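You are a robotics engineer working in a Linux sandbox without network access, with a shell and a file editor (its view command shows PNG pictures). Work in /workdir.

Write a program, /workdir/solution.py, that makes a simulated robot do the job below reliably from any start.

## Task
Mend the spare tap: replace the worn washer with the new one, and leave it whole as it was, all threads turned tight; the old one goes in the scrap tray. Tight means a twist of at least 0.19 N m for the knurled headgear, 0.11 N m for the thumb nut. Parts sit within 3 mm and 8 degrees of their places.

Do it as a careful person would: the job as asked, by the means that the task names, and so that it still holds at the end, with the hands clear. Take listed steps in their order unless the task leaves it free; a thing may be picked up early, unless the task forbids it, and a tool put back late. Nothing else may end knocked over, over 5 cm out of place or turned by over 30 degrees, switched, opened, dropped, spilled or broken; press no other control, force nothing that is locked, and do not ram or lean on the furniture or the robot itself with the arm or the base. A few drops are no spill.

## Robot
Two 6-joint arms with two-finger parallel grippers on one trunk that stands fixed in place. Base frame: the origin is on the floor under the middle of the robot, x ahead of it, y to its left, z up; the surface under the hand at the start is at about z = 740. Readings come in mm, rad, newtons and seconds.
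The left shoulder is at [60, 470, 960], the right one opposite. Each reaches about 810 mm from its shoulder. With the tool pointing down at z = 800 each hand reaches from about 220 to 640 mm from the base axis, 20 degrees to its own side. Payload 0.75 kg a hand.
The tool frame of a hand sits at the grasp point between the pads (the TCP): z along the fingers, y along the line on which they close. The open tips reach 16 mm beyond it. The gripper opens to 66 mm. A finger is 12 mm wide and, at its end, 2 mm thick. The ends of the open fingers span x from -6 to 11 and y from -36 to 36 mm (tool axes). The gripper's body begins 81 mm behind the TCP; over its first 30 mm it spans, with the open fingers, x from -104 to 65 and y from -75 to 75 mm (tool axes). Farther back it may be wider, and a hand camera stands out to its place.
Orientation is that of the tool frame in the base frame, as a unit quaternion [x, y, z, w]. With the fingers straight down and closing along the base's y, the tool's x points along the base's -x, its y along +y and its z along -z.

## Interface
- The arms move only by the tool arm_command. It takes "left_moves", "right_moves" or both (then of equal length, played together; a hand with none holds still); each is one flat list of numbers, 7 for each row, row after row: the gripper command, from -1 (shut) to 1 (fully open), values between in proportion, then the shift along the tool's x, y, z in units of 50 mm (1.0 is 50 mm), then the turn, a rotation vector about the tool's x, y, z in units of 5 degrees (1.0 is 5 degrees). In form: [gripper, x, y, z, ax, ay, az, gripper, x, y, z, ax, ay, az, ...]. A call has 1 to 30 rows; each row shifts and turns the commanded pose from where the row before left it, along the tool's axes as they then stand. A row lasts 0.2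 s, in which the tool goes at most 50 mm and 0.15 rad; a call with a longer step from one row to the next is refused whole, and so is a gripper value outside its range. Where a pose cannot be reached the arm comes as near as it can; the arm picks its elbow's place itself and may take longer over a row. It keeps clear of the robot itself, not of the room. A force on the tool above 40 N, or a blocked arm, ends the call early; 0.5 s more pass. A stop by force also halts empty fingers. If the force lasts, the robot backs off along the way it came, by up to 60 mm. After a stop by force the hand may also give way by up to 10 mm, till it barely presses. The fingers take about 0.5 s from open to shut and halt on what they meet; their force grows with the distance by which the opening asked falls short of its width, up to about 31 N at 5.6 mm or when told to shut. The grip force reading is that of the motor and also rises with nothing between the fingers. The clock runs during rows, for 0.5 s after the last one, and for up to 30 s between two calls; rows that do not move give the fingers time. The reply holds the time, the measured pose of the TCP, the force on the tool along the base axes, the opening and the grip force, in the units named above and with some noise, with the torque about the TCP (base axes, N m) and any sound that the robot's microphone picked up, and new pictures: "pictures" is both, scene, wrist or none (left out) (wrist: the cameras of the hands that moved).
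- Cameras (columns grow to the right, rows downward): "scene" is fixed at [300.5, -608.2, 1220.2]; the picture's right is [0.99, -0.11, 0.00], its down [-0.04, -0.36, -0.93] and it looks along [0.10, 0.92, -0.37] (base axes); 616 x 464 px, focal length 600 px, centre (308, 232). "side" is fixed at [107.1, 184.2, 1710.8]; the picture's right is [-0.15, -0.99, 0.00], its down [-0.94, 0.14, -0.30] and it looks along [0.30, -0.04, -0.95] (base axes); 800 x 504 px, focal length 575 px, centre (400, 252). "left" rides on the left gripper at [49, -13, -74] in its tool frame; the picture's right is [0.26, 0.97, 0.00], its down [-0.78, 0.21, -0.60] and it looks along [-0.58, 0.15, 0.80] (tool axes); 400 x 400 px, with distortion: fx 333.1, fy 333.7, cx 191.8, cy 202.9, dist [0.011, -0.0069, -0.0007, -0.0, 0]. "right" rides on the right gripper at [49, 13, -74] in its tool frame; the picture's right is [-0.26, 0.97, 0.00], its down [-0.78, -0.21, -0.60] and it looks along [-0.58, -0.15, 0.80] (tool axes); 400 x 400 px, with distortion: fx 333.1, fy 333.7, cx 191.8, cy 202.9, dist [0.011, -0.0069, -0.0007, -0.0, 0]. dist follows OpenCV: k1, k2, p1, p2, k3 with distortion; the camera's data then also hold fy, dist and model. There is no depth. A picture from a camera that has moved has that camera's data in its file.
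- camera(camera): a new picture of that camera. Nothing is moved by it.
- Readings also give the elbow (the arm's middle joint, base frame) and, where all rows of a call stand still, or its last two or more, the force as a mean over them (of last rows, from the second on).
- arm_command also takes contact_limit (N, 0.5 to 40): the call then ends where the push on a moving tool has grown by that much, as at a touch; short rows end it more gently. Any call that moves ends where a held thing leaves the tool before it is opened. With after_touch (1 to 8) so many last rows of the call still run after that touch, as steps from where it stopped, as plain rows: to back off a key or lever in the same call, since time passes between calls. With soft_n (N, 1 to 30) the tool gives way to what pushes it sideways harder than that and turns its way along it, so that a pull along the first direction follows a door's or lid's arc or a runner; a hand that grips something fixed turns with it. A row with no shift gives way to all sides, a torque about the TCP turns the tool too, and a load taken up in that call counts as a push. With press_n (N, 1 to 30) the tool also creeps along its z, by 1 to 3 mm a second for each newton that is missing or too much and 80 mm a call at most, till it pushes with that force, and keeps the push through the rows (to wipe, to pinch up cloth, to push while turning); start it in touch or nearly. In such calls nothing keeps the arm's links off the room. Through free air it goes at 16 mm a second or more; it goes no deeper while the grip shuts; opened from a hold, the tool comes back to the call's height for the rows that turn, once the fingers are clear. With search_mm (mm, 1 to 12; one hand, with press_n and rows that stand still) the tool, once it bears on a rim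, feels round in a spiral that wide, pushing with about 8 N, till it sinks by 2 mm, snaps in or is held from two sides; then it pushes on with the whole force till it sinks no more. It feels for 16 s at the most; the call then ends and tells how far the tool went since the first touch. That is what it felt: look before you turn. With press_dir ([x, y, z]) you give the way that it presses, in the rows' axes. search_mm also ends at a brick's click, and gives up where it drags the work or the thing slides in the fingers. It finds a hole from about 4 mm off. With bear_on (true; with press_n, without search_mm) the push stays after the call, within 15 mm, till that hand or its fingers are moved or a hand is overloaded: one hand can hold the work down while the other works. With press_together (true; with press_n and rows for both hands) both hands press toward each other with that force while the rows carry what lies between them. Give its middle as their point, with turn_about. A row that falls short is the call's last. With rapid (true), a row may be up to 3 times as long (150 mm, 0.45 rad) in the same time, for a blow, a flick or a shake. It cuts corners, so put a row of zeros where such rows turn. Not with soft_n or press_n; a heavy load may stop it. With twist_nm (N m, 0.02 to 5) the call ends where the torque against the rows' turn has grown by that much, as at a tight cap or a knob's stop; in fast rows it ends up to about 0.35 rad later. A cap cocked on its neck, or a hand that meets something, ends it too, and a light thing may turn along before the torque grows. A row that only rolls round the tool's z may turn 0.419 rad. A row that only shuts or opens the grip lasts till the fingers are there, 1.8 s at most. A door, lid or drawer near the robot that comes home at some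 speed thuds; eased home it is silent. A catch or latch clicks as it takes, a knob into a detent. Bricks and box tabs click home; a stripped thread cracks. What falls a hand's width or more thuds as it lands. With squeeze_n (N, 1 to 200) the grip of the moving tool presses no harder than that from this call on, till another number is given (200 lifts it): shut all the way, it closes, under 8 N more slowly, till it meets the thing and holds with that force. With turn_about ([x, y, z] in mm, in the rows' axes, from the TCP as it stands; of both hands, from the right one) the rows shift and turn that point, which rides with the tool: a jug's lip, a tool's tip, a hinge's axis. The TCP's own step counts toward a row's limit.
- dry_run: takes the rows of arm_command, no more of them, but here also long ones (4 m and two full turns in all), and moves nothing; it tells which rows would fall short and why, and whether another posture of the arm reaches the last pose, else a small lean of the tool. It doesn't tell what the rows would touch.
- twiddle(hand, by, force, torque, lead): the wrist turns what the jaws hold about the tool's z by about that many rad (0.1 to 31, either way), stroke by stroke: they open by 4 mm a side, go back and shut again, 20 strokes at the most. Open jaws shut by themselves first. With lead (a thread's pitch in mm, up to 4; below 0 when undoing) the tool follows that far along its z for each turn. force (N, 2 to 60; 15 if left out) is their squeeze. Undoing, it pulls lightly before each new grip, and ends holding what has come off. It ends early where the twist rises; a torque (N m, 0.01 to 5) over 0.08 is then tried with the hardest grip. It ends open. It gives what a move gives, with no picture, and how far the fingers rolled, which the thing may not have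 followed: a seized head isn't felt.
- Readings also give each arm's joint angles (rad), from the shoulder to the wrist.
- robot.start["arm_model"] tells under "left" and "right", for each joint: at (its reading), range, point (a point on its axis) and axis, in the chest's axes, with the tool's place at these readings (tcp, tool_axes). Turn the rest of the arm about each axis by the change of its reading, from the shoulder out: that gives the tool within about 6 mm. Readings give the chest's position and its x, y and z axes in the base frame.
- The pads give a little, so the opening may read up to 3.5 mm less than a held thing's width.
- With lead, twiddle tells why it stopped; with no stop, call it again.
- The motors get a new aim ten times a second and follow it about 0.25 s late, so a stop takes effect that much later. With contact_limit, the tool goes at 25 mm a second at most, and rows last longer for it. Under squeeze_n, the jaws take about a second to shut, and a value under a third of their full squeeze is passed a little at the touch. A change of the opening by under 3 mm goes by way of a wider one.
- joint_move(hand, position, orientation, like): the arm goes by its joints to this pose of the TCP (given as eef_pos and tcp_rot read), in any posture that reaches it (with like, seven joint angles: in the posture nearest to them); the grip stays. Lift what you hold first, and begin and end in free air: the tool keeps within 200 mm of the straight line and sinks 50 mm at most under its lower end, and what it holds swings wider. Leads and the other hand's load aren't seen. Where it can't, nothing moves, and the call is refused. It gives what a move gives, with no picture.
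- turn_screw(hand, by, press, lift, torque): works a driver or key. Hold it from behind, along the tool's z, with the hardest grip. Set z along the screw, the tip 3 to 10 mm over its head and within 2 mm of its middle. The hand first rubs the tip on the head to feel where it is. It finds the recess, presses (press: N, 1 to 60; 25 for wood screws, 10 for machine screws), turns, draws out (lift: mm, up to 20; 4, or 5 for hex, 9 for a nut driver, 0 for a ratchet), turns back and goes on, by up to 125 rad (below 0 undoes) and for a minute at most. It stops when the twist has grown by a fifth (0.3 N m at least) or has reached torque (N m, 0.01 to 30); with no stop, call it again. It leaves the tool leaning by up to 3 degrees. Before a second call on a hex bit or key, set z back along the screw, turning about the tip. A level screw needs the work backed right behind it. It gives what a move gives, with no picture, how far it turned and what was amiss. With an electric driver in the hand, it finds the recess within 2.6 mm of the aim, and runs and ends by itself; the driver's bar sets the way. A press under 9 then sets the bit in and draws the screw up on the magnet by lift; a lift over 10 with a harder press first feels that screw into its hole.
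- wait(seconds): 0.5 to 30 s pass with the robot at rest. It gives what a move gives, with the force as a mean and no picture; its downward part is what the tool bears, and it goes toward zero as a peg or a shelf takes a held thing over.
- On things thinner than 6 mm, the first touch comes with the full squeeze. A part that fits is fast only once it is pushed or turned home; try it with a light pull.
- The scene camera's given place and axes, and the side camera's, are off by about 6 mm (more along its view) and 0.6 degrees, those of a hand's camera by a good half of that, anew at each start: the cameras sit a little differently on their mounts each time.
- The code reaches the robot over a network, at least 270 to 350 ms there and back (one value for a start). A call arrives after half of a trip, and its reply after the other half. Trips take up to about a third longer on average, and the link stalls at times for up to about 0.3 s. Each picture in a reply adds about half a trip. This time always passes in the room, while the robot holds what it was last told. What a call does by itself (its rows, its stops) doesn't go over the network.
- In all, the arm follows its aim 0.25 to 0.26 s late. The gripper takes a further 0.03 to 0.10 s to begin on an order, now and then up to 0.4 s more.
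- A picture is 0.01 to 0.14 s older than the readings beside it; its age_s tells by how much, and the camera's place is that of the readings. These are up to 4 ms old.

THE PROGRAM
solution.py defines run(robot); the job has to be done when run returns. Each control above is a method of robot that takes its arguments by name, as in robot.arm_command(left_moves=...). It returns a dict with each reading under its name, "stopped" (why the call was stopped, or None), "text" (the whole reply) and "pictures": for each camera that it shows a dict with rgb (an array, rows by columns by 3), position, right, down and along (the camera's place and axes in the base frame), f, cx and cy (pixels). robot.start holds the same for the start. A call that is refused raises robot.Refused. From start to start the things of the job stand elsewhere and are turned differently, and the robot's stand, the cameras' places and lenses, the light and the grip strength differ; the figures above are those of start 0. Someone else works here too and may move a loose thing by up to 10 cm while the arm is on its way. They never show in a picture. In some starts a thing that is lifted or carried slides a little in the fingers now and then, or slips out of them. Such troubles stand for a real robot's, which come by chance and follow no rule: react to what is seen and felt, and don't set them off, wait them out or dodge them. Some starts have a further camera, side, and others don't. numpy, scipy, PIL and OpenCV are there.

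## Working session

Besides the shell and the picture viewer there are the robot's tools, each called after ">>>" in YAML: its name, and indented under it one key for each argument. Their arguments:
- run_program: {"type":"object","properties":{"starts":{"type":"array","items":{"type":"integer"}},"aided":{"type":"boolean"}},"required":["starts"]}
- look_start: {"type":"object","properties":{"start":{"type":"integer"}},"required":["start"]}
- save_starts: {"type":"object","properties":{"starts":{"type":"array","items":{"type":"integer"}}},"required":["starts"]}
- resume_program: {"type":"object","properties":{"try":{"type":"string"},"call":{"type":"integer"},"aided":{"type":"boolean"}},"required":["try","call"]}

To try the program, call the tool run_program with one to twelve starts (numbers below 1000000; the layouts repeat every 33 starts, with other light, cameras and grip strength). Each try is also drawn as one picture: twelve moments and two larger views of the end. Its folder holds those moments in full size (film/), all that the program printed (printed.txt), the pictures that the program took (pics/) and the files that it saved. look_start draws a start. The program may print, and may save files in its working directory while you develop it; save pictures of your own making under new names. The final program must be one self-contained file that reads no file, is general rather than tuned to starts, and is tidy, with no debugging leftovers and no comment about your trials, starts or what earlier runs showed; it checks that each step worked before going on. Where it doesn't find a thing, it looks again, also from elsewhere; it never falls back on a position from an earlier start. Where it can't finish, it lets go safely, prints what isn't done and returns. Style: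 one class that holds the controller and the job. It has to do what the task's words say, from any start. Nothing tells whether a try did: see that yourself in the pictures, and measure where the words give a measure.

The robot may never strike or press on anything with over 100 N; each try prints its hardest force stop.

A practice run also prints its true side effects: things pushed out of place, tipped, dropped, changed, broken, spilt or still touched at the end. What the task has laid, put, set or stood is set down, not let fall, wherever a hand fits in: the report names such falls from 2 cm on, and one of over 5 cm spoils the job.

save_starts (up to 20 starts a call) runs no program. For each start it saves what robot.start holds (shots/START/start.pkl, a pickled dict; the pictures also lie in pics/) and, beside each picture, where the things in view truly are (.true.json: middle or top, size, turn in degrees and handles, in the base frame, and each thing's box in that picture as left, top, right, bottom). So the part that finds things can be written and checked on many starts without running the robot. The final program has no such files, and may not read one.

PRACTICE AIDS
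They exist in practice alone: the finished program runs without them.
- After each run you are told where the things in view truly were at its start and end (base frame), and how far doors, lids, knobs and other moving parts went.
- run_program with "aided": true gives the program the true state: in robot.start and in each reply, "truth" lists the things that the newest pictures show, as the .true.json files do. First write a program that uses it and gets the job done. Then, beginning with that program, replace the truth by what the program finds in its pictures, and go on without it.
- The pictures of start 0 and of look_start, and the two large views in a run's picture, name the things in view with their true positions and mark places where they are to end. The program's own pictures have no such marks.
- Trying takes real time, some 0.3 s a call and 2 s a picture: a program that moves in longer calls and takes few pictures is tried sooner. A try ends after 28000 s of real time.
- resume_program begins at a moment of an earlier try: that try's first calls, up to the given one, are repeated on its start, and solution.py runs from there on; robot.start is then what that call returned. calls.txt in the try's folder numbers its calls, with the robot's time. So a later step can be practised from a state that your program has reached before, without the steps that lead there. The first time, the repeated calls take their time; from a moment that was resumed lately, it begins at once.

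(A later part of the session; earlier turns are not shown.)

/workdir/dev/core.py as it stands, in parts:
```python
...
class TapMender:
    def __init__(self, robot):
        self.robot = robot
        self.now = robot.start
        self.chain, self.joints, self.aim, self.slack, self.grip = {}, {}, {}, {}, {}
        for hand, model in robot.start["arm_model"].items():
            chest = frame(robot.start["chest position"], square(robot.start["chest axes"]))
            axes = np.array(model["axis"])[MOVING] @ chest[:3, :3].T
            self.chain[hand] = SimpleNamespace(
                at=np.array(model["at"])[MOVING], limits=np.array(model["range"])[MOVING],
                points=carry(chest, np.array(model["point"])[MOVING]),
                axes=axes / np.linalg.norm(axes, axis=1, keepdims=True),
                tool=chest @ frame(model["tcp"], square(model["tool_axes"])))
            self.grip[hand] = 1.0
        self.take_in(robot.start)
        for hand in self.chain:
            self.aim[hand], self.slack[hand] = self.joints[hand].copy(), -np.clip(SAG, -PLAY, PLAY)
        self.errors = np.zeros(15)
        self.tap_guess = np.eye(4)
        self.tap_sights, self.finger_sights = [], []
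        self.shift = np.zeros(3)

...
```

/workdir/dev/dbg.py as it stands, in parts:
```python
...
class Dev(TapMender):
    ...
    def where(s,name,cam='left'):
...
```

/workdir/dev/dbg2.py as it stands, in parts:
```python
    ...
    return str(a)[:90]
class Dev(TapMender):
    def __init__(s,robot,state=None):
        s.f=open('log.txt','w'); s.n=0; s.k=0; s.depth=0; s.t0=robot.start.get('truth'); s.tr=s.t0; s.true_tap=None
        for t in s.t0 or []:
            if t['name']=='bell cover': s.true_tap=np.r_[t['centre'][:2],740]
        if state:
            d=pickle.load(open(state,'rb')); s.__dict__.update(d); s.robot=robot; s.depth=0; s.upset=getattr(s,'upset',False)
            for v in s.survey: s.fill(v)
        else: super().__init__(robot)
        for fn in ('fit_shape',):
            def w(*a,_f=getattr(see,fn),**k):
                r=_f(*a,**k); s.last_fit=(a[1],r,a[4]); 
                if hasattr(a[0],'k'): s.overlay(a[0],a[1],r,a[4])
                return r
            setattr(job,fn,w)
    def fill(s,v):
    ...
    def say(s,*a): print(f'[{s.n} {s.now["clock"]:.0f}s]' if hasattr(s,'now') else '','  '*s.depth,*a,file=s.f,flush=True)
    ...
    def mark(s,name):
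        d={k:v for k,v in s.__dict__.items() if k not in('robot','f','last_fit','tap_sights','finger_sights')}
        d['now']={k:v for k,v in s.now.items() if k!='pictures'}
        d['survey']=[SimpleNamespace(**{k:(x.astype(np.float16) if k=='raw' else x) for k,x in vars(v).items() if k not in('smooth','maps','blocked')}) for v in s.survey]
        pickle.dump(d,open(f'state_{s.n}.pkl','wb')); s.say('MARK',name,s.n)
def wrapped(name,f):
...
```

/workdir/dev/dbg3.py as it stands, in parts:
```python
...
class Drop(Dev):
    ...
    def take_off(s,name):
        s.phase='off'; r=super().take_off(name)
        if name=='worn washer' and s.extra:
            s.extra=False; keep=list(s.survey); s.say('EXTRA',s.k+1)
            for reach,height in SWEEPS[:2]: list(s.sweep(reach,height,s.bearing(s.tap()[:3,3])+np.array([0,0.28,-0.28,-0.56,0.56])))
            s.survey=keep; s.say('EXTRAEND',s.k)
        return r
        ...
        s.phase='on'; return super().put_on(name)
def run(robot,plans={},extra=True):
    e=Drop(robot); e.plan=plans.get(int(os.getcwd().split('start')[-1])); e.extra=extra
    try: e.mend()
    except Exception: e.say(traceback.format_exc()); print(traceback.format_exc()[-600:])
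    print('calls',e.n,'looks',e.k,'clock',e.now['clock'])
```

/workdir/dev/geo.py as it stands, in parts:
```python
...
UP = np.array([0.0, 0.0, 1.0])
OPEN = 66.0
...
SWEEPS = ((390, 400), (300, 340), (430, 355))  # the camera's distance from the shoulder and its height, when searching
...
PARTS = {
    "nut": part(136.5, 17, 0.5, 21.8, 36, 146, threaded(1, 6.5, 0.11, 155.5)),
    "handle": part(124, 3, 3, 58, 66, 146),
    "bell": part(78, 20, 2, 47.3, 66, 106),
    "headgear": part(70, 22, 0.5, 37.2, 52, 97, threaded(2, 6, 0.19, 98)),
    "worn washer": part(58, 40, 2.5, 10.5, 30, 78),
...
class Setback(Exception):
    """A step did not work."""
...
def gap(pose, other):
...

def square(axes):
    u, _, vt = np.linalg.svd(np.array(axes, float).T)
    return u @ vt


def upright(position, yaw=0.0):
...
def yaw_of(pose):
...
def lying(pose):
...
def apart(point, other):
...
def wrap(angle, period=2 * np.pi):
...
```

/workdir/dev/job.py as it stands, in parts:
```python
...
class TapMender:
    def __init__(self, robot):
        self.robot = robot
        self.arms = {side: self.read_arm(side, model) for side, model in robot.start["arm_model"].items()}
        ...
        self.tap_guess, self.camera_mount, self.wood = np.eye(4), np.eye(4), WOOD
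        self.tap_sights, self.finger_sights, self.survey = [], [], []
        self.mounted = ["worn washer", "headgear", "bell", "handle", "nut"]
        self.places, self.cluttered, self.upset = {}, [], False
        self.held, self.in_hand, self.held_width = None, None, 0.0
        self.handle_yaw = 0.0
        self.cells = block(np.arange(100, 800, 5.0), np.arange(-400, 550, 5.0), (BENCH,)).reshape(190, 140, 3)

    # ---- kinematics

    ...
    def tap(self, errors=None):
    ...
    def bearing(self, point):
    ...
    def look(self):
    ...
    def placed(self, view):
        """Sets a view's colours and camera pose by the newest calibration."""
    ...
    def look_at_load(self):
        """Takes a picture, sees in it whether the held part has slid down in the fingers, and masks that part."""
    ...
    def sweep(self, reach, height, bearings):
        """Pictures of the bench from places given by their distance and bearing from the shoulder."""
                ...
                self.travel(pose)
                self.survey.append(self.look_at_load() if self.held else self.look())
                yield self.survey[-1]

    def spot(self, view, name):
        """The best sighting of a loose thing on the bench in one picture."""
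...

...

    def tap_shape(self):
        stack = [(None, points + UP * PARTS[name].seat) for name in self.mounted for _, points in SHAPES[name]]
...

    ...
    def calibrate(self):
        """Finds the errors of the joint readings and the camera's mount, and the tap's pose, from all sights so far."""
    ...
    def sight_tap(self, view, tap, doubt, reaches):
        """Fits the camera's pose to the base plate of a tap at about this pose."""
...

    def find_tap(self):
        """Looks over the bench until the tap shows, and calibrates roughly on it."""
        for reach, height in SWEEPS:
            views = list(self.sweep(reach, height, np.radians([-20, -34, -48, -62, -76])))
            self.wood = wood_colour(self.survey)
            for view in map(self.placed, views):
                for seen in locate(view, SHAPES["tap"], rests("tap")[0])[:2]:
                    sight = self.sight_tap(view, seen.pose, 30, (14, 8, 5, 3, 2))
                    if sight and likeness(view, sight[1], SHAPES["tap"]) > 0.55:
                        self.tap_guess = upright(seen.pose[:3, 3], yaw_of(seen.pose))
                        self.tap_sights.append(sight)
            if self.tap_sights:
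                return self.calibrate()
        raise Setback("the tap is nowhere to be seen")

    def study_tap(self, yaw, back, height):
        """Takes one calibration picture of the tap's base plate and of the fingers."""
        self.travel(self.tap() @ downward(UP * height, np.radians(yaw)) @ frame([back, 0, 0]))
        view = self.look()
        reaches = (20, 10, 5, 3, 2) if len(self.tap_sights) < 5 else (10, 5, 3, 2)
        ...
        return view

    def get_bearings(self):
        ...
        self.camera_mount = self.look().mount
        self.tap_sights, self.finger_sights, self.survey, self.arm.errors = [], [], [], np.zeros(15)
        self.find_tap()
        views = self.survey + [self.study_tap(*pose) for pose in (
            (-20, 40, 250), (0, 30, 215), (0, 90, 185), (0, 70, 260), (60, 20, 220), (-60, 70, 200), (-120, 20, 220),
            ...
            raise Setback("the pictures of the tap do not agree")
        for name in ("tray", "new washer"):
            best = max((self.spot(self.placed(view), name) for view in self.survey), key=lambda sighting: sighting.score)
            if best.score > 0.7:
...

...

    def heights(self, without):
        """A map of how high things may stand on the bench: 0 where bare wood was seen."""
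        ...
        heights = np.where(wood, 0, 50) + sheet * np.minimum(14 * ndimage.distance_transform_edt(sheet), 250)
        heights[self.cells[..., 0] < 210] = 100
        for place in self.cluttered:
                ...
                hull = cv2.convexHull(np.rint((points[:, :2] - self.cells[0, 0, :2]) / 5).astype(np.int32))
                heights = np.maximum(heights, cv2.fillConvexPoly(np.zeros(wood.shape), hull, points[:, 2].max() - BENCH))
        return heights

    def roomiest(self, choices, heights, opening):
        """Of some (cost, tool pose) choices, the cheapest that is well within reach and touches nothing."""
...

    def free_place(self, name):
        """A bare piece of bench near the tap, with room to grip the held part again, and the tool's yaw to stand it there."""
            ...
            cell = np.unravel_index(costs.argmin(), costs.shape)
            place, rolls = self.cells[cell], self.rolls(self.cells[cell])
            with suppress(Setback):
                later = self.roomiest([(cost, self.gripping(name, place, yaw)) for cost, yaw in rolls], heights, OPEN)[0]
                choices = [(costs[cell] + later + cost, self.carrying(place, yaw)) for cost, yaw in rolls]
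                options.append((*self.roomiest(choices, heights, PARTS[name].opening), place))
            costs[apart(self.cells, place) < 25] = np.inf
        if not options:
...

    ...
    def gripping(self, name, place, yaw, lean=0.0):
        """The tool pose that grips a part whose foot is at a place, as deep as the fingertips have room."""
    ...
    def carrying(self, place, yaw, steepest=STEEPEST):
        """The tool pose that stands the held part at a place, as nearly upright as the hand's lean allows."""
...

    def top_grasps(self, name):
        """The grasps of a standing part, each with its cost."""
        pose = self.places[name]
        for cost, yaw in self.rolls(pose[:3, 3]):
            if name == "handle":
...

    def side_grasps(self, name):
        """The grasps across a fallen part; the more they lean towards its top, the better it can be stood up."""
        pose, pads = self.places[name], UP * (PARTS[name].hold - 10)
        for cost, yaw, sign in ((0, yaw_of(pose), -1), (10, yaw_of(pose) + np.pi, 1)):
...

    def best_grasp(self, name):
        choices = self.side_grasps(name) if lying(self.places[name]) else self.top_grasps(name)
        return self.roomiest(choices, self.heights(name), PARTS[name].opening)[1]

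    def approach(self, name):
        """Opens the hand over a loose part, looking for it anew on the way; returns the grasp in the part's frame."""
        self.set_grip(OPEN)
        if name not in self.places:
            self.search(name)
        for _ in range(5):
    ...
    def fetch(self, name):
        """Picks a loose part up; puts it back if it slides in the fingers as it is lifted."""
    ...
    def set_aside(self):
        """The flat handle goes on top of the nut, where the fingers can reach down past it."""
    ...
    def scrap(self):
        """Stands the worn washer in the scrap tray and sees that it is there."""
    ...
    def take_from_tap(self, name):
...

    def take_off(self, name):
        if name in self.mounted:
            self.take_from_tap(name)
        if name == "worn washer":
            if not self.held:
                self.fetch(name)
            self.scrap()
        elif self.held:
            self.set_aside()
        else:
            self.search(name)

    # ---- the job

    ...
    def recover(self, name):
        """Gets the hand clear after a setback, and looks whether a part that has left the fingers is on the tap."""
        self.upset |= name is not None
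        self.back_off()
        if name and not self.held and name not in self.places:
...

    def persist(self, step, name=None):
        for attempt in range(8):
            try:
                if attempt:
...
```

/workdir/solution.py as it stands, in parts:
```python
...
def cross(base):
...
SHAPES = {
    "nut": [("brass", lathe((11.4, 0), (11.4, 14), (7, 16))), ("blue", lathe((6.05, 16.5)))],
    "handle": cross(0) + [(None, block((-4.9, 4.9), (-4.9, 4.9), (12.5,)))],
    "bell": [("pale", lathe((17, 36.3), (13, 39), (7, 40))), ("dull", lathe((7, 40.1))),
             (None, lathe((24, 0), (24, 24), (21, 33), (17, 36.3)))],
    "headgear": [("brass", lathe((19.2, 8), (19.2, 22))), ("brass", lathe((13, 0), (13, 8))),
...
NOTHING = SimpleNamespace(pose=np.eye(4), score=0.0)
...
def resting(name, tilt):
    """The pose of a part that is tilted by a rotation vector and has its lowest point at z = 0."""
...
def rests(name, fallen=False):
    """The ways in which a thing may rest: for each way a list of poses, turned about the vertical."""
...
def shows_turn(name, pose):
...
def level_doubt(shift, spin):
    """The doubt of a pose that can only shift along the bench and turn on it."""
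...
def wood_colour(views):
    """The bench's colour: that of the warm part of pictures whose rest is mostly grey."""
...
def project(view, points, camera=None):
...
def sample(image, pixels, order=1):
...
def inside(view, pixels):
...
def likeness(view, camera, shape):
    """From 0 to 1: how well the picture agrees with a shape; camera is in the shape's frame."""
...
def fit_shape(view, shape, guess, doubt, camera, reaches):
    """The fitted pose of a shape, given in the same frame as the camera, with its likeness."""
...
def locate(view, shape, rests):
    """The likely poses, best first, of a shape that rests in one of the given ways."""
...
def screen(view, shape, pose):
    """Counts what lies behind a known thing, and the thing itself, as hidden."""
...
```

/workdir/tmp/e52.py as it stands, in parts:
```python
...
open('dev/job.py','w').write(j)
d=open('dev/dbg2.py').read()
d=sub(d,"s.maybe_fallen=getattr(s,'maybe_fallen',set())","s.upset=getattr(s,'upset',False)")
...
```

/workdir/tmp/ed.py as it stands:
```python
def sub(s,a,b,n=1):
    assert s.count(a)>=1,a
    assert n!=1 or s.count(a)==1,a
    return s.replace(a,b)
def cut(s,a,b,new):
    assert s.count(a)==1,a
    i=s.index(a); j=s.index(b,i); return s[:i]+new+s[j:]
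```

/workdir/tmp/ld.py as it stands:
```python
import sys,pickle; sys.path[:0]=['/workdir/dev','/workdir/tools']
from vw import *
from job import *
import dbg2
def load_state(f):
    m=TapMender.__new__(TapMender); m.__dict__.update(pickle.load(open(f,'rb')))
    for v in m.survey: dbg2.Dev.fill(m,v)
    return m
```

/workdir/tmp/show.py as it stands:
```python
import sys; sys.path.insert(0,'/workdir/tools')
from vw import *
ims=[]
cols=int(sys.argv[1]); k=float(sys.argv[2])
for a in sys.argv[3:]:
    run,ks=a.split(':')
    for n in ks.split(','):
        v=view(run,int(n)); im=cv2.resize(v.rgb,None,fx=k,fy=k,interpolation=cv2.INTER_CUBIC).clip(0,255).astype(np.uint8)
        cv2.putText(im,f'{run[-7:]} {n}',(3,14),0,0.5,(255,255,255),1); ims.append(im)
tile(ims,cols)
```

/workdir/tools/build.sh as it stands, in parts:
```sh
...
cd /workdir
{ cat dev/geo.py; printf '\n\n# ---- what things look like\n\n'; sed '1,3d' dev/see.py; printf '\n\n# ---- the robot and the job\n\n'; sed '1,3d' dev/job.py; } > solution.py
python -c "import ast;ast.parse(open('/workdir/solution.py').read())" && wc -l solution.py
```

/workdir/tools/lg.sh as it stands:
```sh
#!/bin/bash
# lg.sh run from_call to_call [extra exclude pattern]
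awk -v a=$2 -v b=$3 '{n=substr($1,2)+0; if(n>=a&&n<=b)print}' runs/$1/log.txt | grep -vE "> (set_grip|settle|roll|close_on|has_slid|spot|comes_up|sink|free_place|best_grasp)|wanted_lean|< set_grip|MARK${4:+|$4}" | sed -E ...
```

View /workdir/tmp/a.png

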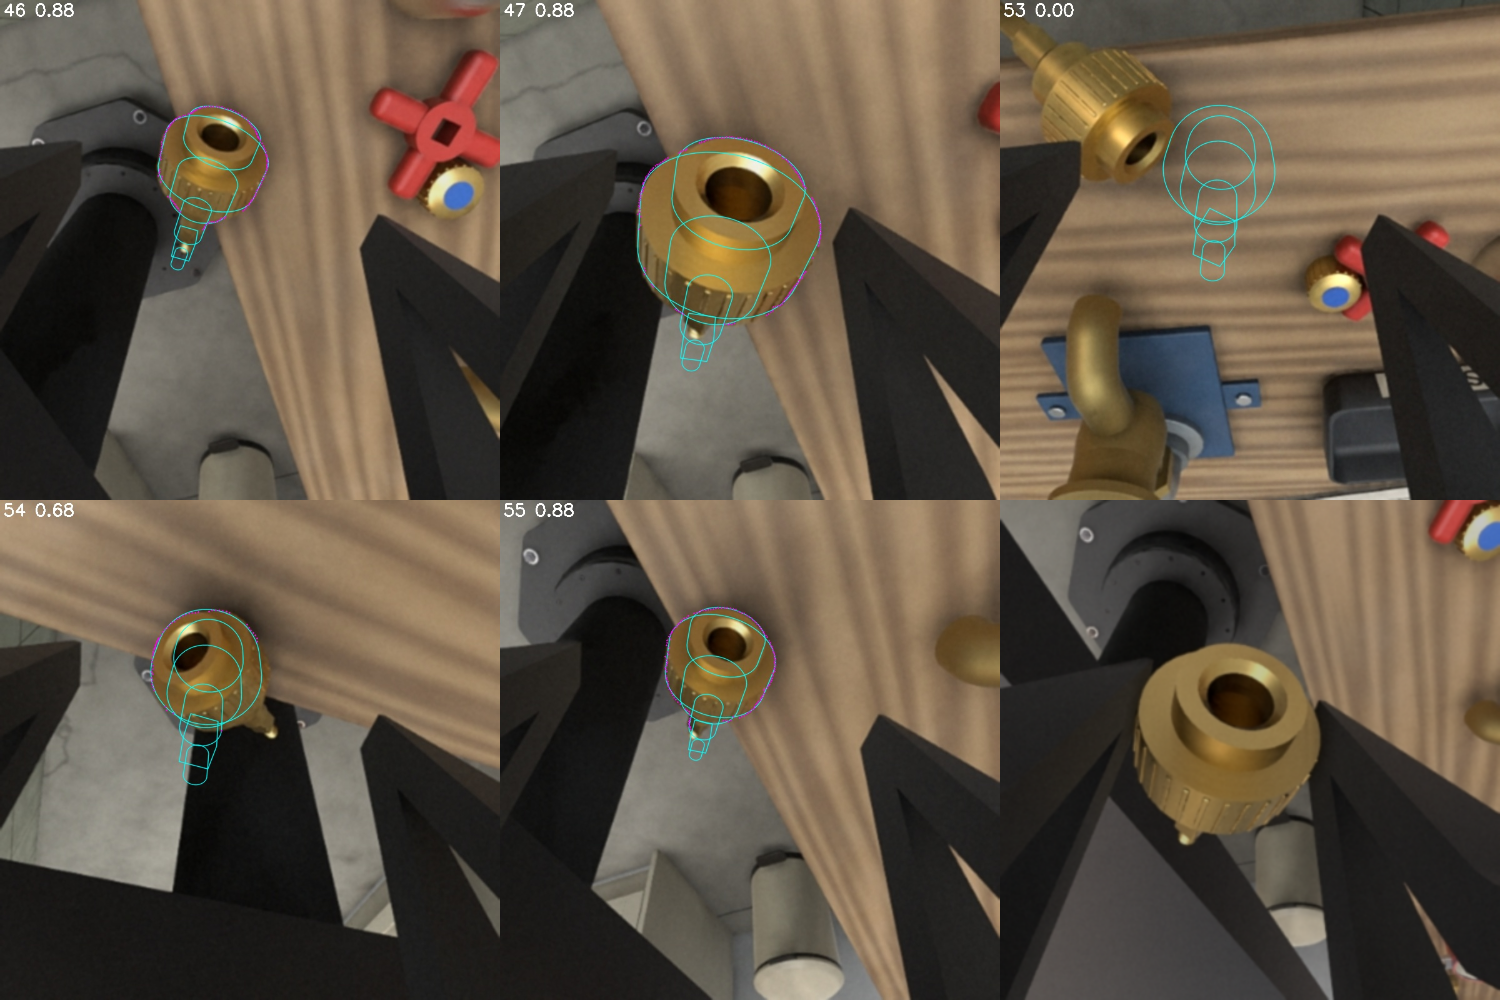

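```bash
cd /workdir && tools/lg.sh 048_start49 405 468 "trim|look_at_load" | grep -vE "move" | head -60; tools/lg.sh 048_start49 460 466 | tail -8; grep -m1 "!!.*stopped in row 5" runs/048_start49/log.txt | cut -c1-500
```

```text
407 look 63 handle [-47.8 54.1] z16.0 y-57.0 t0
411 look 64 handle [-47.8 54.1] z16.0 y-57.0 t0
411 < square_yaw 0.00 
411 > fetch handle
411 > approach handle
412 < best_grasp <[-48.53 43.99 19.5] y-57 l[0. 0.]> 
416 look 65 handle [-47.8 54.1] z16.0 y-57.0 t0
416 > stayed handle view65
416 < spot {pose=<[-49.88 51.92 16.5] y33 l[0. 0.]> score=0.94} 
416 < stayed True 
416 < approach <[-323.84 -101.98 -737.] y-90 l[0. 0.]> 
421 look 66 handle [-47.8 54.1] z16.0 y-57.0 t0
426 < close_on in_hand [14.29 -1.09 12.94] tilt [-2.29 0.12] part <[-50.39 52.09 16.5] y33 l[0. -0.]> w 58.8 
427 look 67 handle [-46.8 54.1] z16.0 y-57.0 t1
429 look 68 handle [-51.6 60.2] z31.0 y-57.0 t2
429 X put_on the handle needs a better grip
430 look 69 handle [-51.6 60.2] z31.0 y-57.0 t2
430 > recover handle
430 > back_off
431 look 70 handle [-52.6 60.2] z31.0 y-57.0 t2
432 > put_on handle
432 > set_aside
432 > stand_on nut 16.50
432 > look_past [270.78 148.66 756.5] 2.67
435 look 71 nut [-51.9 50.2] z0.0 y-79.0 t0 | handle [-33.4 -15.2] z162.0 y153.0 t2
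435 < look_past view71 
435 > stayed nut view71
435 < spot {pose=<[-53.83 49.24 -0.] y-0 l[0. 0.]> score=0.70} 
435 < stayed True 
435 > stand [270.01 148.22 756.5] 2.67
438 > let_down [270.01 148.22 756.5] 2.67
444 < sink 2.57 
446 > square_yaw
450 look 72 nut [-51.9 50.2] z0.0 y-79.0 t0
454 look 73 nut [-51.9 50.2] z0.0 y-79.0 t0
458 look 74 nut [-51.9 50.2] z0.0 y-79.0 t0
458 < square_yaw 0.00 
458 > fetch handle
458 > approach handle
459 < best_grasp <[-49.45 47.39 19.5] y-27 l[0. 0.]> 
463 look 75 handle [-50.9 50.2] z16.0 y153.0 t0
463 > stayed handle view75
463 < spot {pose=<[-52.28 48.52 16.5] y63 l[0. 0.]> score=0.95} 
463 < stayed True 
463 < approach <[-323.84 -95.98 -737.] y90 l[0. 0.]> 
466 !! arm_command {'stopped': 'stopped in row 5 (left hand): the force on the tool passed its limit at 48 N (the readings are from after the stop); t
466 X fetch the arm was stopped on its way
466 X put_on the arm was stopped on its way
467 look 76 handle [-50.9 50.2] z16.0 y153.0 t0
467 > recover handle
467 > back_off
468 > put_on handle
468 > square_yaw
463 > stayed handle view75
463 < spot {pose=<[-52.28 48.52 16.5] y63 l[0. 0.]> score=0.95} 
463 < stayed True 
463 < approach <[-323.84 -95.98 -737.] y90 l[0. 0.]> 
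465 move [-0.92 -0.42 0.44] <[-48.65 47.58 50.56] y-26> j0.50 F[-0.5 0.6 -2.4] Mz -0.06 w 66.1
466 !! arm_command {'stopped': 'stopped in row 5 (left hand): the force on the tool passed its limit at 48 N (the readings are from after the stop); t
466 X fetch the arm was stopped on its way
466 X put_on the arm was stopped on its way
[466 1056s]        !! arm_command {'stopped': 'stopped in row 5 (left hand): the force on the tool passed its limit at 48 N (the readings are from after the stop); the commanded pose is now the measured one', 'stopped in row 5 (left hand)': 'the force on the tool passed its limit at 48 N (the readings are from after the stop); the commanded pose is now the measured one'}
```

```bash
cd /workdir && tools/lg.sh 048_start44 262 321 "trim|look_at_load|move" | head -60; echo; tools/lg.sh 048_start53 266 314 "trim|look_at_load|move" | head -60;  tools/lg.sh 048_start53 309 313 | cut -c1-200
```

```text
262 > search new washer
264 look 44 new washer [142.7 -37.4] z-9.0 y-58.0 t103
264 < spot {pose=<[-23.3 -77.08 14.09] y-121 l[-28.78 -47.8]> score=0.63} 
266 look 45 new washer [142.7 -37.4] z-9.0 y-58.0 t103
266 < spot {pose=<[161.29 -40.51 14.09] y161 l[-52.69 18.35]> score=0.52} 
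268 look 46 new washer [142.7 -37.4] z-9.0 y-58.0 t103
268 < spot {pose=<[-35.1 -67.88 14.09] y-74 l[15.45 -53.62]> score=0.59} 
270 look 47 new washer [142.7 -37.4] z-9.0 y-58.0 t103
270 < spot {pose=<[-53.85 139. 0.] y-0 l[0. 0.]> score=0.00} 
272 look 48 new washer [142.7 -37.4] z-9.0 y-58.0 t103
272 < spot {pose=<[318.63 -38.35 14.09] y-82 l[7.67 -55.27]> score=0.56} 
272 < best_grasp <[-38.7 -102.66 18.21] y59 l[8.94 14.84]> 
276 look 49 new washer [142.7 -37.4] z-9.0 y-58.0 t103
276 > stayed new washer view49
276 < spot {pose=<[-23.3 -77.08 14.09] y-121 l[-28.78 -47.8]> score=0.00} 
276 > search new washer
280 look 50 new washer [142.7 -37.4] z-9.0 y-58.0 t103
280 < spot {pose=<[-25.02 -76.95 14.09] y-118 l[-25.94 -49.4]> score=0.61} 
282 look 51 new washer [142.7 -37.4] z-9.0 y-58.0 t103
282 < spot {pose=<[161.12 -40.5 14.09] y161 l[-52.83 17.97]> score=0.51} 
284 look 52 new washer [142.7 -37.4] z-9.0 y-58.0 t103
284 < spot {pose=<[-32.1 -66.96 14.09] y-81 l[8.79 -55.1]> score=0.58} 
286 look 53 new washer [142.7 -37.4] z-9.0 y-58.0 t103
286 < spot {pose=<[-53.31 138.56 0.] y-0 l[0. 0.]> score=0.00} 
288 look 54 new washer [142.7 -37.4] z-9.0 y-58.0 t103
288 < spot {pose=<[317.96 -37.71 14.09] y-82 l[8. -55.22]> score=0.58} 
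288 < stayed False 
288 < best_grasp <[-38.9 -103.38 18.21] y62 l[8.06 15.34]> 
292 look 55 new washer [142.7 -37.4] z-9.0 y-58.0 t103
292 > stayed new washer view55
292 < spot {pose=<[-25.02 -76.95 14.09] y-118 l[-25.94 -49.4]> score=0.00} 
292 > search new washer
296 look 56 new washer [142.7 -37.4] z-9.0 y-58.0 t103
296 < spot {pose=<[-24.79 -77.07 14.09] y-118 l[-26.12 -49.3]> score=0.60} 
298 look 57 new washer [142.7 -37.4] z-9.0 y-58.0 t103
298 < spot {pose=<[161.33 -40.81 14.09] y160 l[-52.57 18.7]> score=0.53} 
300 look 58 new washer [142.7 -37.4] z-9.0 y-58.0 t103
300 < spot {pose=<[-35.13 -67.9 14.09] y-74 l[15.83 -53.5]> score=0.58} 
302 look 59 new washer [142.7 -37.4] z-9.0 y-58.0 t103
302 < spot {pose=<[-53.37 138.79 0.] y-0 l[0. 0.]> score=0.00} 
304 look 60 new washer [142.7 -37.4] z-9.0 y-58.0 t103
304 < spot {pose=<[314.27 -38.62 14.09] y-76 l[13.51 -54.14]> score=0.56} 
304 < stayed False 
304 < best_grasp <[-38.77 -103.45 18.21] y62 l[8.11 15.31]> 
308 look 61 new washer [142.7 -37.4] z-9.0 y-58.0 t103
308 > stayed new washer view61
308 < spot {pose=<[-24.79 -77.07 14.09] y-118 l[-26.12 -49.3]> score=0.00} 
308 > search new washer
312 look 62 new washer [142.7 -37.4] z-9.0 y-58.0 t103
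312 < spot {pose=<[-23.99 -77.35 14.09] y-120 l[-27.49 -48.56]> score=0.62} 
314 look 63 new washer [142.7 -37.4] z-9.0 y-58.0 t103
314 < spot {pose=<[160.73 -40.75 14.09] y161 l[-52.66 18.46]> score=0.54} 
316 look 64 new washer [142.7 -37.4] z-9.0 y-58.0 t103
316 < spot {pose=<[-33.13 -67.73 14.09] y-78 l[11.69 -54.56]> score=0.58} 
318 look 65 new washer [142.7 -37.4] z-9.0 y-58.0 t103
318 < spot {pose=<[-52.52 139.92 0.] y-0 l[0. 0.]> score=0.00} 
320 look 66 new washer [142.7 -37.4] z-9.0 y-58.0 t103
320 < spot {pose=<[313.51 -36.85 14.09] y-76 l[13.2 -54.21]> score=0.63} 
320 < stayed False 
320 X best_grasp a place is out of reach

266 > search new washer
268 look 44 new washer [-6.2 -67.9] z-11.0 y-50.0 t103
268 < spot {pose=<[-22.27 -77.92 14.09] y31 l[47.93 28.57]> score=0.78} 
268 < best_grasp <[4.97 -61.69 17.27] y31 l[0. 0.]> 
271 look 45 new washer [-6.2 -67.9] z-11.0 y-50.0 t103
271 > stayed new washer view45
271 < spot {pose=<[-21.5 -77.9 14.09] y32 l[47.17 29.81]> score=0.87} 
271 < stayed True 
271 < approach <[-338.81 -96.54 -709.84] y-0 l[55.8 -0.]> 
277 look 46 new washer [-6.2 -67.9] z-11.0 y-50.0 t103
282 < close_on in_hand [30.21 -0. 5.84] tilt [-55.8 0.16] part <[-21.58 -78.03 14.09] y32 l[47.52 29.24]> w 10.5 
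283 look 47 new washer [-3.2 -67.] z-11.0 y-53.0 t103
285 look 48 new washer [-4.1 -63.9] z4.0 y-53.0 t104
285 X put_on the new washer needs a better grip
286 look 49 new washer [-4.1 -63.9] z4.0 y-53.0 t104
286 > recover new washer
286 > back_off
287 look 50 new washer [-4.1 -63.9] z4.0 y-53.0 t104
288 > put_on new washer
288 > set_aside
288 > stand_on_bench
288 < free_place (array([255., 170., 740.]), np.float64(-2.303151396953322)) 
288 > look_past [255. 170. 740.] -2.30
292 look 51 new washer [-7.7 75.1] z138.0 y142.0 t98
292 < look_past view51 
292 > stand [255. 170. 740.] -2.30
294 > let_down [255. 170. 740.] -2.30
297 < sink 0.39 
299 > fetch new washer
299 > approach new washer
300 < best_grasp <[-69.07 73.88 40.] y-12 l[0. 0.]> 
305 look 52 new washer [-94.1 53.7] z-9.0 y134.0 t103
305 > stayed new washer view52
305 < spot {pose=<[-80.93 65.14 14.09] y-139 l[-41.84 -36.92]> score=0.94} 
305 < stayed False 
305 < best_grasp <[-100.96 47.47 17.27] y41 l[0. 0.]> 
309 look 53 new washer [-94.1 53.7] z-9.0 y134.0 t103
309 > stayed new washer view53
309 < spot {pose=<[-81.26 65.15 14.09] y-138 l[-41.59 -37.2]> score=0.89} 
309 < stayed True 
309 < approach <[-337.67 -96.54 -714.71] y180 l[55.8 -0.]> 
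313 !! arm_command {'left hand out of reach, approached as far as the arm can': "row 3 (row 3: the arm would meet the robot's body; short by 6.0 mm an
313 X fetch the arm was stopped on its way
313 X put_on the arm was stopped on its way
314 look 54 new washer [-94.1 53.7] z-9.0 y134.0 t103
314 > recover new washer
314 > back_off
309 look 53 new washer [-94.1 53.7] z-9.0 y134.0 t103
309 > stayed new washer view53
309 < spot {pose=<[-81.26 65.15 14.09] y-138 l[-41.59 -37.2]> score=0.89} 
309 < stayed True 
309 < approach <[-337.67 -96.54 -714.71] y180 l[55.8 -0.]> 
311 move [-2.42 -1.77 -0.26] <[-98.78 49.08 38.54] y42> j1.78 F[2. -2. -0.7] Mz -0.05 w 29.5
312 trim [-0.4 0.22 -0.37] <[-100.71 47.21 38.64] y42> j1.77 F[0.2 -1.7 -1.] Mz 0.01 w 29.5
313 !! arm_command {'left hand out of reach, approached as far as the arm can': "row 3 (row 3: the arm would meet the robot's body; short by 6.0 mm an
313 X fetch the arm was stopped on its way
313 X put_on the arm was stopped on its way
```

```bash
cd /workdir && grep -E "look [0-9]+" runs/048_start52/log.txt | sed -n 22,30p | cut -c1-120; python tmp/show.py 4 1 048_start52:23,24,25,26,28,29,30,33
```

```text
[132 309s]    · look 22 bell [194.5 123.9] z-7.0 y48.0 t90
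[136 318s]        · look 23 bell [194.5 123.9] z-7.0 y48.0 t90
[138 322s]        · look 24 bell [194.3 124.1] z-7.0 y48.0 t90
[140 325s]        · look 25 bell [194.3 124.1] z-7.0 y48.0 t90
[142 328s]        · look 26 bell [194.3 124.1] z-7.0 y48.0 t90
[144 331s]        · look 27 bell [194.3 124.1] z-7.0 y48.0 t90
[146 336s]        · look 28 bell [194.3 124.1] z-7.0 y48.0 t90
[148 341s]        · look 29 bell [194.3 124.1] z-7.0 y48.0 t90
[150 344s]        · look 30 bell [194.3 124.1] z-7.0 y48.0 t90
```

View /workdir/tmp/a.png

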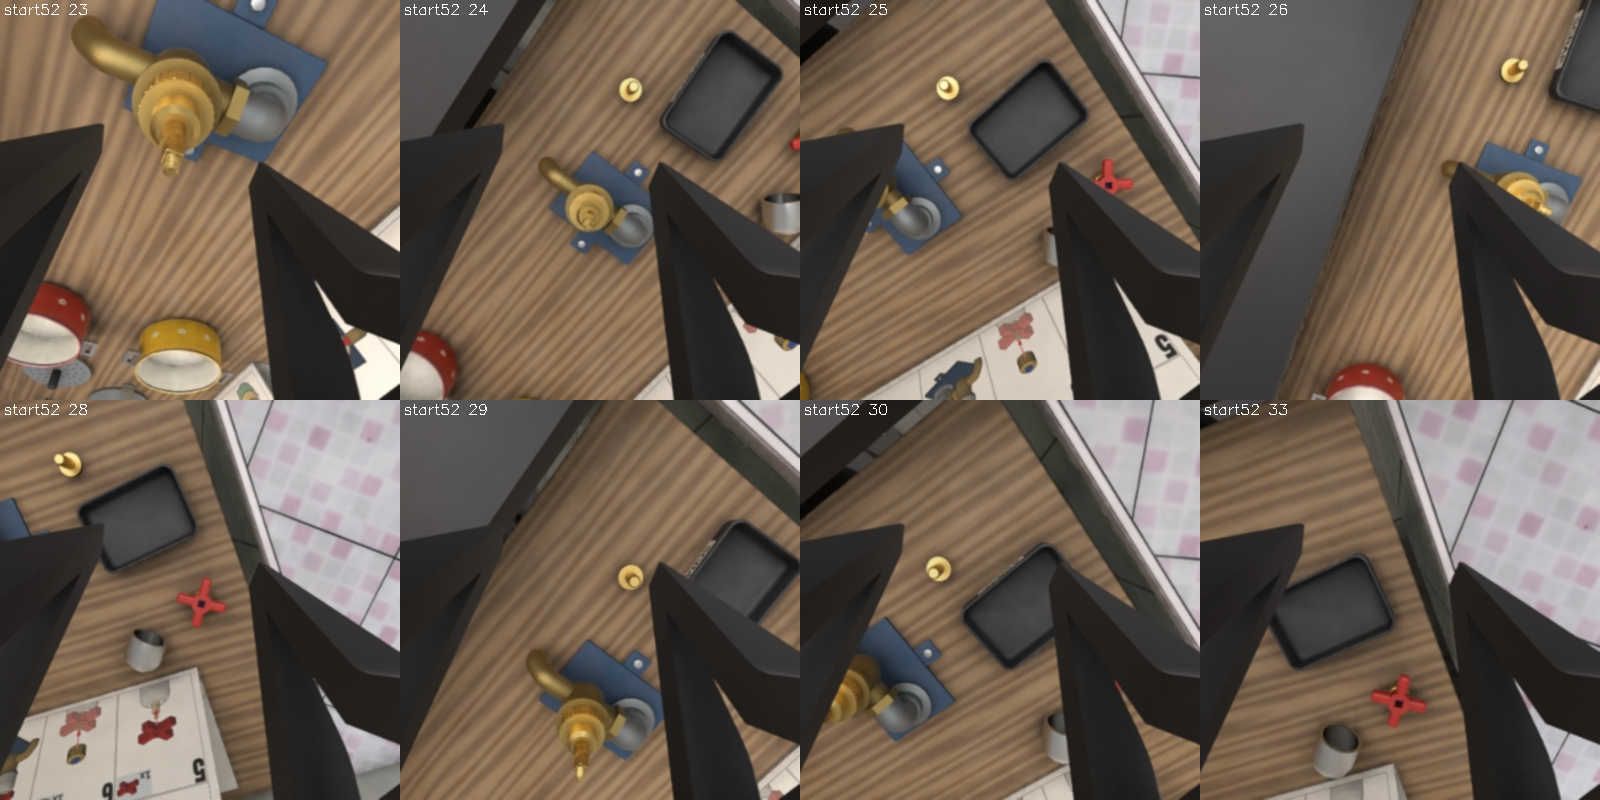

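```bash
cd /workdir && python - <<'EOF'
import sys; sys.path.insert(0,'tmp')
from ed import *
s=open('dev/job.py').read()
s=sub(s,'''        self.tap_sights, self.finger_sights, self.survey = [], [], []
''','''        self.tap_sights, self.finger_sights = [], []
''')
s=sub(s,'''        self.places, self.cluttered, self.upset = {}, [], False
''','''        self.places, self.upset = {}, set()
        self.cluttered, self.false_leads, self.tried_grasps = [], [], []
''')
s=sub(s,'''.reshape(190, 140, 3)
''','''.reshape(190, 140, 3)
        self.bare, self.papered = np.zeros((2, 190, 140), bool)
''')
s=sub(s,'''                self.survey.append(self.look_at_load() if self.held else self.look())
                yield self.survey[-1]
''','''                yield self.look_at_load() if self.held else self.look()
''')
s=cut(s,'    def spot(self, view, name):','    def tap_shape(self):','''    def spot(self, view, name, false_leads=()):
        """The best sighting of a loose thing on the bench in one picture."""
        screen(view, self.tap_shape(), self.tap())
        for other, pose in self.places.items():
            if other not in (name, "tray") and likeness(view, np.linalg.inv(pose) @ view.pose, SHAPES[other]) > 0.6:
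                screen(view, SHAPES[other], pose)
        sightings = [seen for poses in rests(name, name in self.upset) for seen in locate(view, SHAPES[name], poses)]
        if name in self.places:
            doubt = level_doubt(5, 0.1 * shows_turn(name, self.places[name]))
            sightings.append(fit_shape(view, SHAPES[name], self.places[name], doubt, view.pose, (10, 6, 3, 2)))
        for seen in sightings:
            seen.score -= 0.2 * sum(apart(seen.pose[:3, 3], lead) < 25 for lead in false_leads)
        within_reach = [seen for seen in sightings if apart(seen.pose[:3, 3], self.arm.points[1]) < 680]
        return max(within_reach + [NOTHING], key=lambda seen: seen.score)

    def search(self, name):
        """Looks over the whole bench for a loose thing."""
        best, bearings = NOTHING, self.bearing(self.tap()[:3, 3]) + np.array([0, 0.28, -0.28, -0.56, 0.56])
        self.places.pop(name, None)
        for (reach, height), enough in zip(SWEEPS, (0.72, 0.65, 0.45)):
            for view in self.sweep(reach, height, bearings):
                best = max(best, self.spot(view, name, self.false_leads), key=lambda sighting: sighting.score)
                self.chart(view)
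                if best.score > 0.8:
                    break
            if best.score > enough:
                self.places[name] = best.pose
                return
            self.upset.add(name)
        raise Setback(f"the {name} is nowhere to be seen")

    def stayed(self, name, view):
        """Brings the place of a loose thing up to date from a picture; True if it is about where it was."""
        seen = self.spot(view, name)
        change = gap(seen.pose, self.places[name])
        near = abs(change[:3]).max() < 10 and abs(wrap(change[5], np.pi / 2)) * shows_turn(name, seen.pose) < 0.3
        if seen.score < (0.45 if near else 0.6):
            self.false_leads.append(self.places[name][:3, 3])
            self.search(name)
            return False
        self.places[name] = seen.pose
        return near

''')
s=cut(s,'    def find_tap(self):','    def study_tap(','''    def find_tap(self):
        """Looks over the bench until the tap shows, and calibrates roughly on it; returns the pictures."""
        survey = []
        for reach, height in SWEEPS:
            views = list(self.sweep(reach, height, np.radians([-20, -34, -48, -62, -76])))
            survey += views
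            self.wood = wood_colour(survey)
            for view in map(self.placed, views):
                for seen in locate(view, SHAPES["tap"], rests("tap")[0])[:2]:
                    sight = self.sight_tap(view, seen.pose, 30, (14, 8, 5, 3, 2))
                    if sight and likeness(view, sight[1], SHAPES["tap"]) > 0.55:
                        self.tap_guess = upright(seen.pose[:3, 3], yaw_of(seen.pose))
                        self.tap_sights.append(sight)
            if self.tap_sights:
                self.calibrate()
                return survey
        raise Setback("the tap is nowhere to be seen")

''')
s=sub(s,'''        self.tap_sights, self.finger_sights, self.survey, self.arm.errors = [], [], [], np.zeros(15)
        self.find_tap()
        views = self.survey + [''','''        self.tap_sights, self.finger_sights, self.arm.errors = [], [], np.zeros(15)
        survey = self.find_tap()
        views = survey + [''')
s=sub(s,'''        for name in ("tray", "new washer"):
            best = max((self.spot(self.placed(view), name) for view in self.survey), key''','''        for view in map(self.placed, survey):
            self.chart(view)
        for name in ("tray", "new washer"):
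            best = max((self.spot(view, name) for view in survey), key''')
s=cut(s,'    def heights(self, without):','        heights[self.cells[..., 0] < 210]','''    def chart(self, view):
        """Notes where a picture shows bare wood, and where paper."""
        pixels = project(view, self.cells)
        seen = inside(view, pixels)
        self.bare |= seen & (sample(view.maps["wood"], pixels) > 0.5) & np.isinf(sample(view.blocked, pixels, 0))
        self.papered |= seen & (sample(view.maps["pale"] * (1 - view.maps["dark"]), pixels) > 0.5)

    def heights(self, without):
        """A map of how high things may stand on the bench: 0 where bare wood was seen."""
        sheet = ndimage.binary_opening(ndimage.binary_closing(self.papered & ~self.bare, iterations=2), iterations=5)
        heights = np.where(self.bare, 0, 50) + sheet * np.minimum(14 * ndimage.distance_transform_edt(sheet), 250)
''')
s=sub(s,'np.zeros(wood.shape)','np.zeros(sheet.shape)')
s=sub(s,'''            place, rolls = self.cells[cell], self.rolls(self.cells[cell])
            with suppress(Setback):
                later = self.roomiest([(cost, self.gripping(name, place, yaw)) for cost, yaw in rolls], heights, OPEN)[0]
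                choices = [(costs[cell] + later + cost, self.carrying(place, yaw)) for cost, yaw in rolls]
                options.append((*self.roomiest(choices, heights, PARTS[name].opening), place))
''','''            place = self.cells[cell]
            with suppress(Setback):
                cost, pose = self.roomiest(self.settings(place, heights), heights, PARTS[name].opening)
                options.append((costs[cell] + cost, pose, place))
''')
s=sub(s,'''    def free_place(self, name):''','''    def settings(self, place, heights):
        """The tool poses that set the held part down at a place, each with its cost and that of gripping the part again.
        A fallen part that cannot be stood up from its present grip is laid so that the next grip will do."""
        name, rolls = self.held, self.rolls(place)
        later = self.roomiest([(cost, self.gripping(name, place, yaw)) for cost, yaw in rolls], heights, OPEN)[0]
        for cost, yaw in rolls:
            pose = self.carrying(place, yaw)
            tilt = np.cross(UP, (pose @ self.in_hand)[:3, 2])
            with suppress(Setback):
                if np.linalg.norm(tilt) > 0.5:
                    laid = upright(place, np.arctan2(-tilt[0], tilt[1])) @ resting(name, [0, np.pi / 2, 0])
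                    later = self.roomiest(self.side_grasps(name, laid), heights, OPEN)[0]
                yield cost + later, pose

    def free_place(self, name):''')
s=sub(s,'''    def top_grasps(self, name):
        """The grasps of a standing part, each with its cost."""
        pose = self.places[name]
''','''    def top_grasps(self, name, pose):
        """The grasps of a standing part, each with its cost."""
''')
s=sub(s,'''    def side_grasps(self, name):''','''    def side_grasps(self, name, pose):''')
s=sub(s,'''        pose, pads = self.places[name], UP * (PARTS[name].hold - 10)''','''        pads = UP * (PARTS[name].hold - 10)''')
s=cut(s,'    def best_grasp(self, name):','    def approach(','''    def best_grasp(self, name):
        """The best grasp of a loose part; one that was tried before counts for less."""
        grasps = self.side_grasps if lying(self.places[name]) else self.top_grasps
        choices = [(cost + 25 * sum(alike(pose, tried) for tried in self.tried_grasps), pose)
                   for cost, pose in grasps(name, self.places[name])]
        self.tried_grasps.append(self.roomiest(choices, self.heights(name), PARTS[name].opening)[1])
        return self.tried_grasps[-1]

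''')
s=cut(s,'    def take_off(self, name):','    # ---- the job','''    def take_off(self, name):
        if name in self.mounted:
            self.take_from_tap(name)
        elif not self.held:
            self.fetch(name)
        if name == "worn washer":
            self.scrap()
        else:
            self.set_aside()

''')
s=sub(s,'''        self.upset |= name is not None
''','''        self.upset.add(name)
''')
s=sub(s,'''    def persist(self, step, name=None):
''','''    def persist(self, step, name=None):
        self.false_leads, self.tried_grasps = [], []
''')
open('dev/job.py','w').write(s)
s=open('dev/geo.py').read()
s=sub(s,'''def square(axes):''','''def alike(pose, other):
    return (abs(gap(pose, other)) < [8, 8, 8, 0.6, 0.6, 0.6]).all()


def square(axes):''')
open('dev/geo.py','w').write(s)
s=open('dev/dbg2.py').read()
s=sub(s,'''; s.upset=getattr(s,'upset',False)
            for v in s.survey: s.fill(v)
''','''
            upgrade(s)
''')
s=cut(s,"        d['survey']=","        pickle.dump(d,open(f'state_","")
s=sub(s,"QUIET={","QUIET={'chart','settings',")
s=sub(s,"class Dev(TapMender):","""def upgrade(s):
    if hasattr(s,'survey'):
        s.upset=set(); s.false_leads=[]; s.tried_grasps=[]; s.bare,s.papered=np.zeros((2,190,140),bool)
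        for v in s.survey: Dev.fill(s,v); s.chart(v)
        del s.survey
class Dev(TapMender):""")
open('dev/dbg2.py','w').write(s)
s=open('dev/dbg3.py').read()
s=sub(s,"s.extra=False; keep=list(s.survey);","s.extra=False;"); s=sub(s,"s.survey=keep; ","")
s=sub(s,"extra=True):","extra=False):")
open('dev/dbg3.py','w').write(s)
s=open('tmp/ld.py').read()
s=sub(s,"    for v in m.survey: dbg2.Dev.fill(m,v)\n","    dbg2.upgrade(m)\n")
open('tmp/ld.py','w').write(s)
EOF
grep -n "survey" dev/job.py dev/dbg*.py | head -30; cat solution.py | head -3; grep -h MARK runs/048_start47/log.txt runs/048_start44/log.txt runs/048_start53/log.txt runs/048_start49/log.txt| cut -c1-80 | grep -E "put_on" | head -40
```

```text
dev/job.py:365:        survey = []
dev/job.py:368:            survey += views
dev/job.py:369:            self.wood = wood_colour(survey)
dev/job.py:378:                return survey
dev/job.py:397:        survey = self.find_tap()
dev/job.py:398:        views = survey + [self.study_tap(*pose) for pose in (
dev/job.py:404:        for view in map(self.placed, survey):
dev/job.py:407:            best = max((self.spot(view, name) for view in survey), key=lambda sighting: sighting.score)
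dev/dbg2.py:18:    if hasattr(s,'survey'):
dev/dbg2.py:20:        for v in s.survey: Dev.fill(s,v); s.chart(v)
dev/dbg2.py:21:        del s.survey
"""Mends the spare tap: strips it, swaps the washer and builds it up again, with the left hand and its camera.

Lengths are in mm and angles in rad. Poses are 4 x 4 matrices, in the base frame unless said otherwise.
[261 616s]    MARK put_on ('new washer',) 261
[300 696s]    MARK put_on ('headgear',) 300
[318 732s]    MARK put_on ('headgear',) 318
[357 829s]    MARK put_on ('headgear',) 357
[394 919s]    MARK put_on ('headgear',) 394
[430 1004s]    MARK put_on ('headgear',) 430
[462 1081s]    MARK put_on ('headgear',) 462
[495 1162s]    MARK put_on ('headgear',) 495
[529 1245s]    MARK put_on ('headgear',) 529
[241 559s]    MARK put_on ('new washer',) 241
[261 601s]    MARK put_on ('new washer',) 261
[322 759s]    MARK put_on ('new washer',) 322
[325 764s]    MARK put_on ('new washer',) 325
[328 768s]    MARK put_on ('new washer',) 328
[331 773s]    MARK put_on ('new washer',) 331
[334 778s]    MARK put_on ('new washer',) 334
[337 783s]    MARK put_on ('new washer',) 337
[240 556s]    MARK put_on ('new washer',) 240
[265 606s]    MARK put_on ('new washer',) 265
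[288 655s]    MARK put_on ('new washer',) 288
[315 726s]    MARK put_on ('new washer',) 315
[325 746s]    MARK put_on ('new washer',) 325
[337 769s]    MARK put_on ('new washer',) 337
[348 790s]    MARK put_on ('new washer',) 348
[359 812s]    MARK put_on ('new washer',) 359
[250 566s]    MARK put_on ('new washer',) 250
[289 652s]    MARK put_on ('headgear',) 289
[363 836s]    MARK put_on ('bell',) 363
[400 916s]    MARK put_on ('handle',) 400
[432 977s]    MARK put_on ('handle',) 432
[468 1060s]    MARK put_on ('handle',) 468
[489 1106s]    MARK put_on ('handle',) 489
[510 1151s]    MARK put_on ('handle',) 510
[532 1201s]    MARK put_on ('handle',) 532
[554 1248s]    MARK put_on ('handle',) 554
[575 1294s]    MARK put_on ('handle',) 575
```

```bash
cd /workdir && python - <<'EOF'
import sys; sys.path.insert(0,'tmp')
from ed import *
s=open('dev/job.py').read()
s=sub(s,"seen.score -= 0.2 * sum(","seen.score -= 0.05 * lying(seen.pose) + 0.2 * sum(")
open('dev/job.py','w').write(s)
s=open('dev/dbg2.py').read()
s+='''def go_on(robot,state,steps,upset=()):
    e=Dev(robot,'/workdir/runs/'+state); e.upset|=set(upset)
    try:
        for f,n in steps: e.persist(getattr(e,f),n)
    except Exception: e.say(traceback.format_exc()); print(traceback.format_exc()[-300:])
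    print('calls',e.n,'looks',e.k,'clock',e.now['clock'])
'''
open('dev/dbg2.py','w').write(s)
EOF
cat > solution.py <<'EOF'
import sys; sys.path.insert(0,'/workdir/dev')
from dbg2 import go_on
def run(robot): go_on(robot,'048_start47/state_300.pkl',[('put_on','headgear')],['headgear'])
EOF
```

```text
(no output)
```

>>> resume_program:
  try: "048_start47"
  call: 300
  aided: true

```text
start 47: the program ran to its end; ended at 1238 s after 274 calls; force stops 0; side effects: tp head on the floor; picture: runs/049_start47/film.png
truly, at the start (base frame, mm): new washer middle [316.0, 21.0, 759.0], turned -55.0 degrees; bell cover middle [436.0, 100.0, 838.0], turned -90.0 degrees; cross handle middle [436.0, 100.0, 870.0], turned -90.0 degrees; thumb nut middle [436.0, 100.0, 885.0], turned -90.0 degrees; scrap top [491.0, 265.0, 744.0], turned -88.0 degrees; red tin middle [391.0, -235.0, 763.0], turned 0.0 degrees; scrap tray middle [491.0, 265.0, 753.0], turned -88.0 degrees; yellow tin middle [571.0, -235.0, 763.0], turned 0.0 degrees; rice rack middle [431.0, -375.0, 755.0], turned -90.0 degrees; tap leaflet middle [716.0, 110.0, 873.0], turned -80.0 degrees
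truly, at the end (base frame, mm): new washer middle [437.0, 99.0, 817.0], turned -36.0 degrees; bell cover middle [383.0, 295.0, 760.0], turned -73.0 degrees; cross handle middle [376.0, 233.0, 746.0], turned -38.0 degrees; thumb nut middle [379.0, 206.0, 748.0], turned -5.0 degrees; worn washer middle [490.0, 265.0, 763.0], turned -59.0 degrees; scrap top [492.0, 264.0, 744.0], turned -88.0 degrees; scrap tray middle [492.0, 264.0, 753.0], turned -88.0 degrees; long spoon middle [334.0, -451.0, 757.0], turned -90.0 degrees; spoon rest middle [334.0, -448.0, 748.0], turned -90.0 degrees; tap leaflet middle [716.0, 110.0, 873.0], turned -80.0 degrees; rice rack middle [431.0, -375.0, 755.0], turned -90.0 degrees; red tin middle [391.0, -235.0, 763.0], turned 0.0 degrees; divider middle [441.0, -541.0, 755.0], turned -30.0 degrees
Setback: the headgear needs a better grip.
Setback: the headgear is nowhere to be seen.
Setback: the headgear is nowhere to be seen.
Setback: the headgear is nowhere to be seen.
Setback: the headgear is nowhere to be seen.
Setback: the headgear is nowhere to be seen.
Setback: the headgear is nowhere to be seen.
Setback: the headgear is nowhere to be seen.
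k (most recent call last):
  File "/workdir/dev/dbg2.py", line 109, in go_on
    for f,n in steps: e.persist(getattr(e,f),n)
                      ~~~~~~~~~^^^^^^^^^^^^^^^^
  File "/workdir/dev/job.py", line 879, in persist
    raise Setback("a step keeps failing")
geo.Setback: a step keeps failing

calls 574 looks 171 clock 1237.0
```

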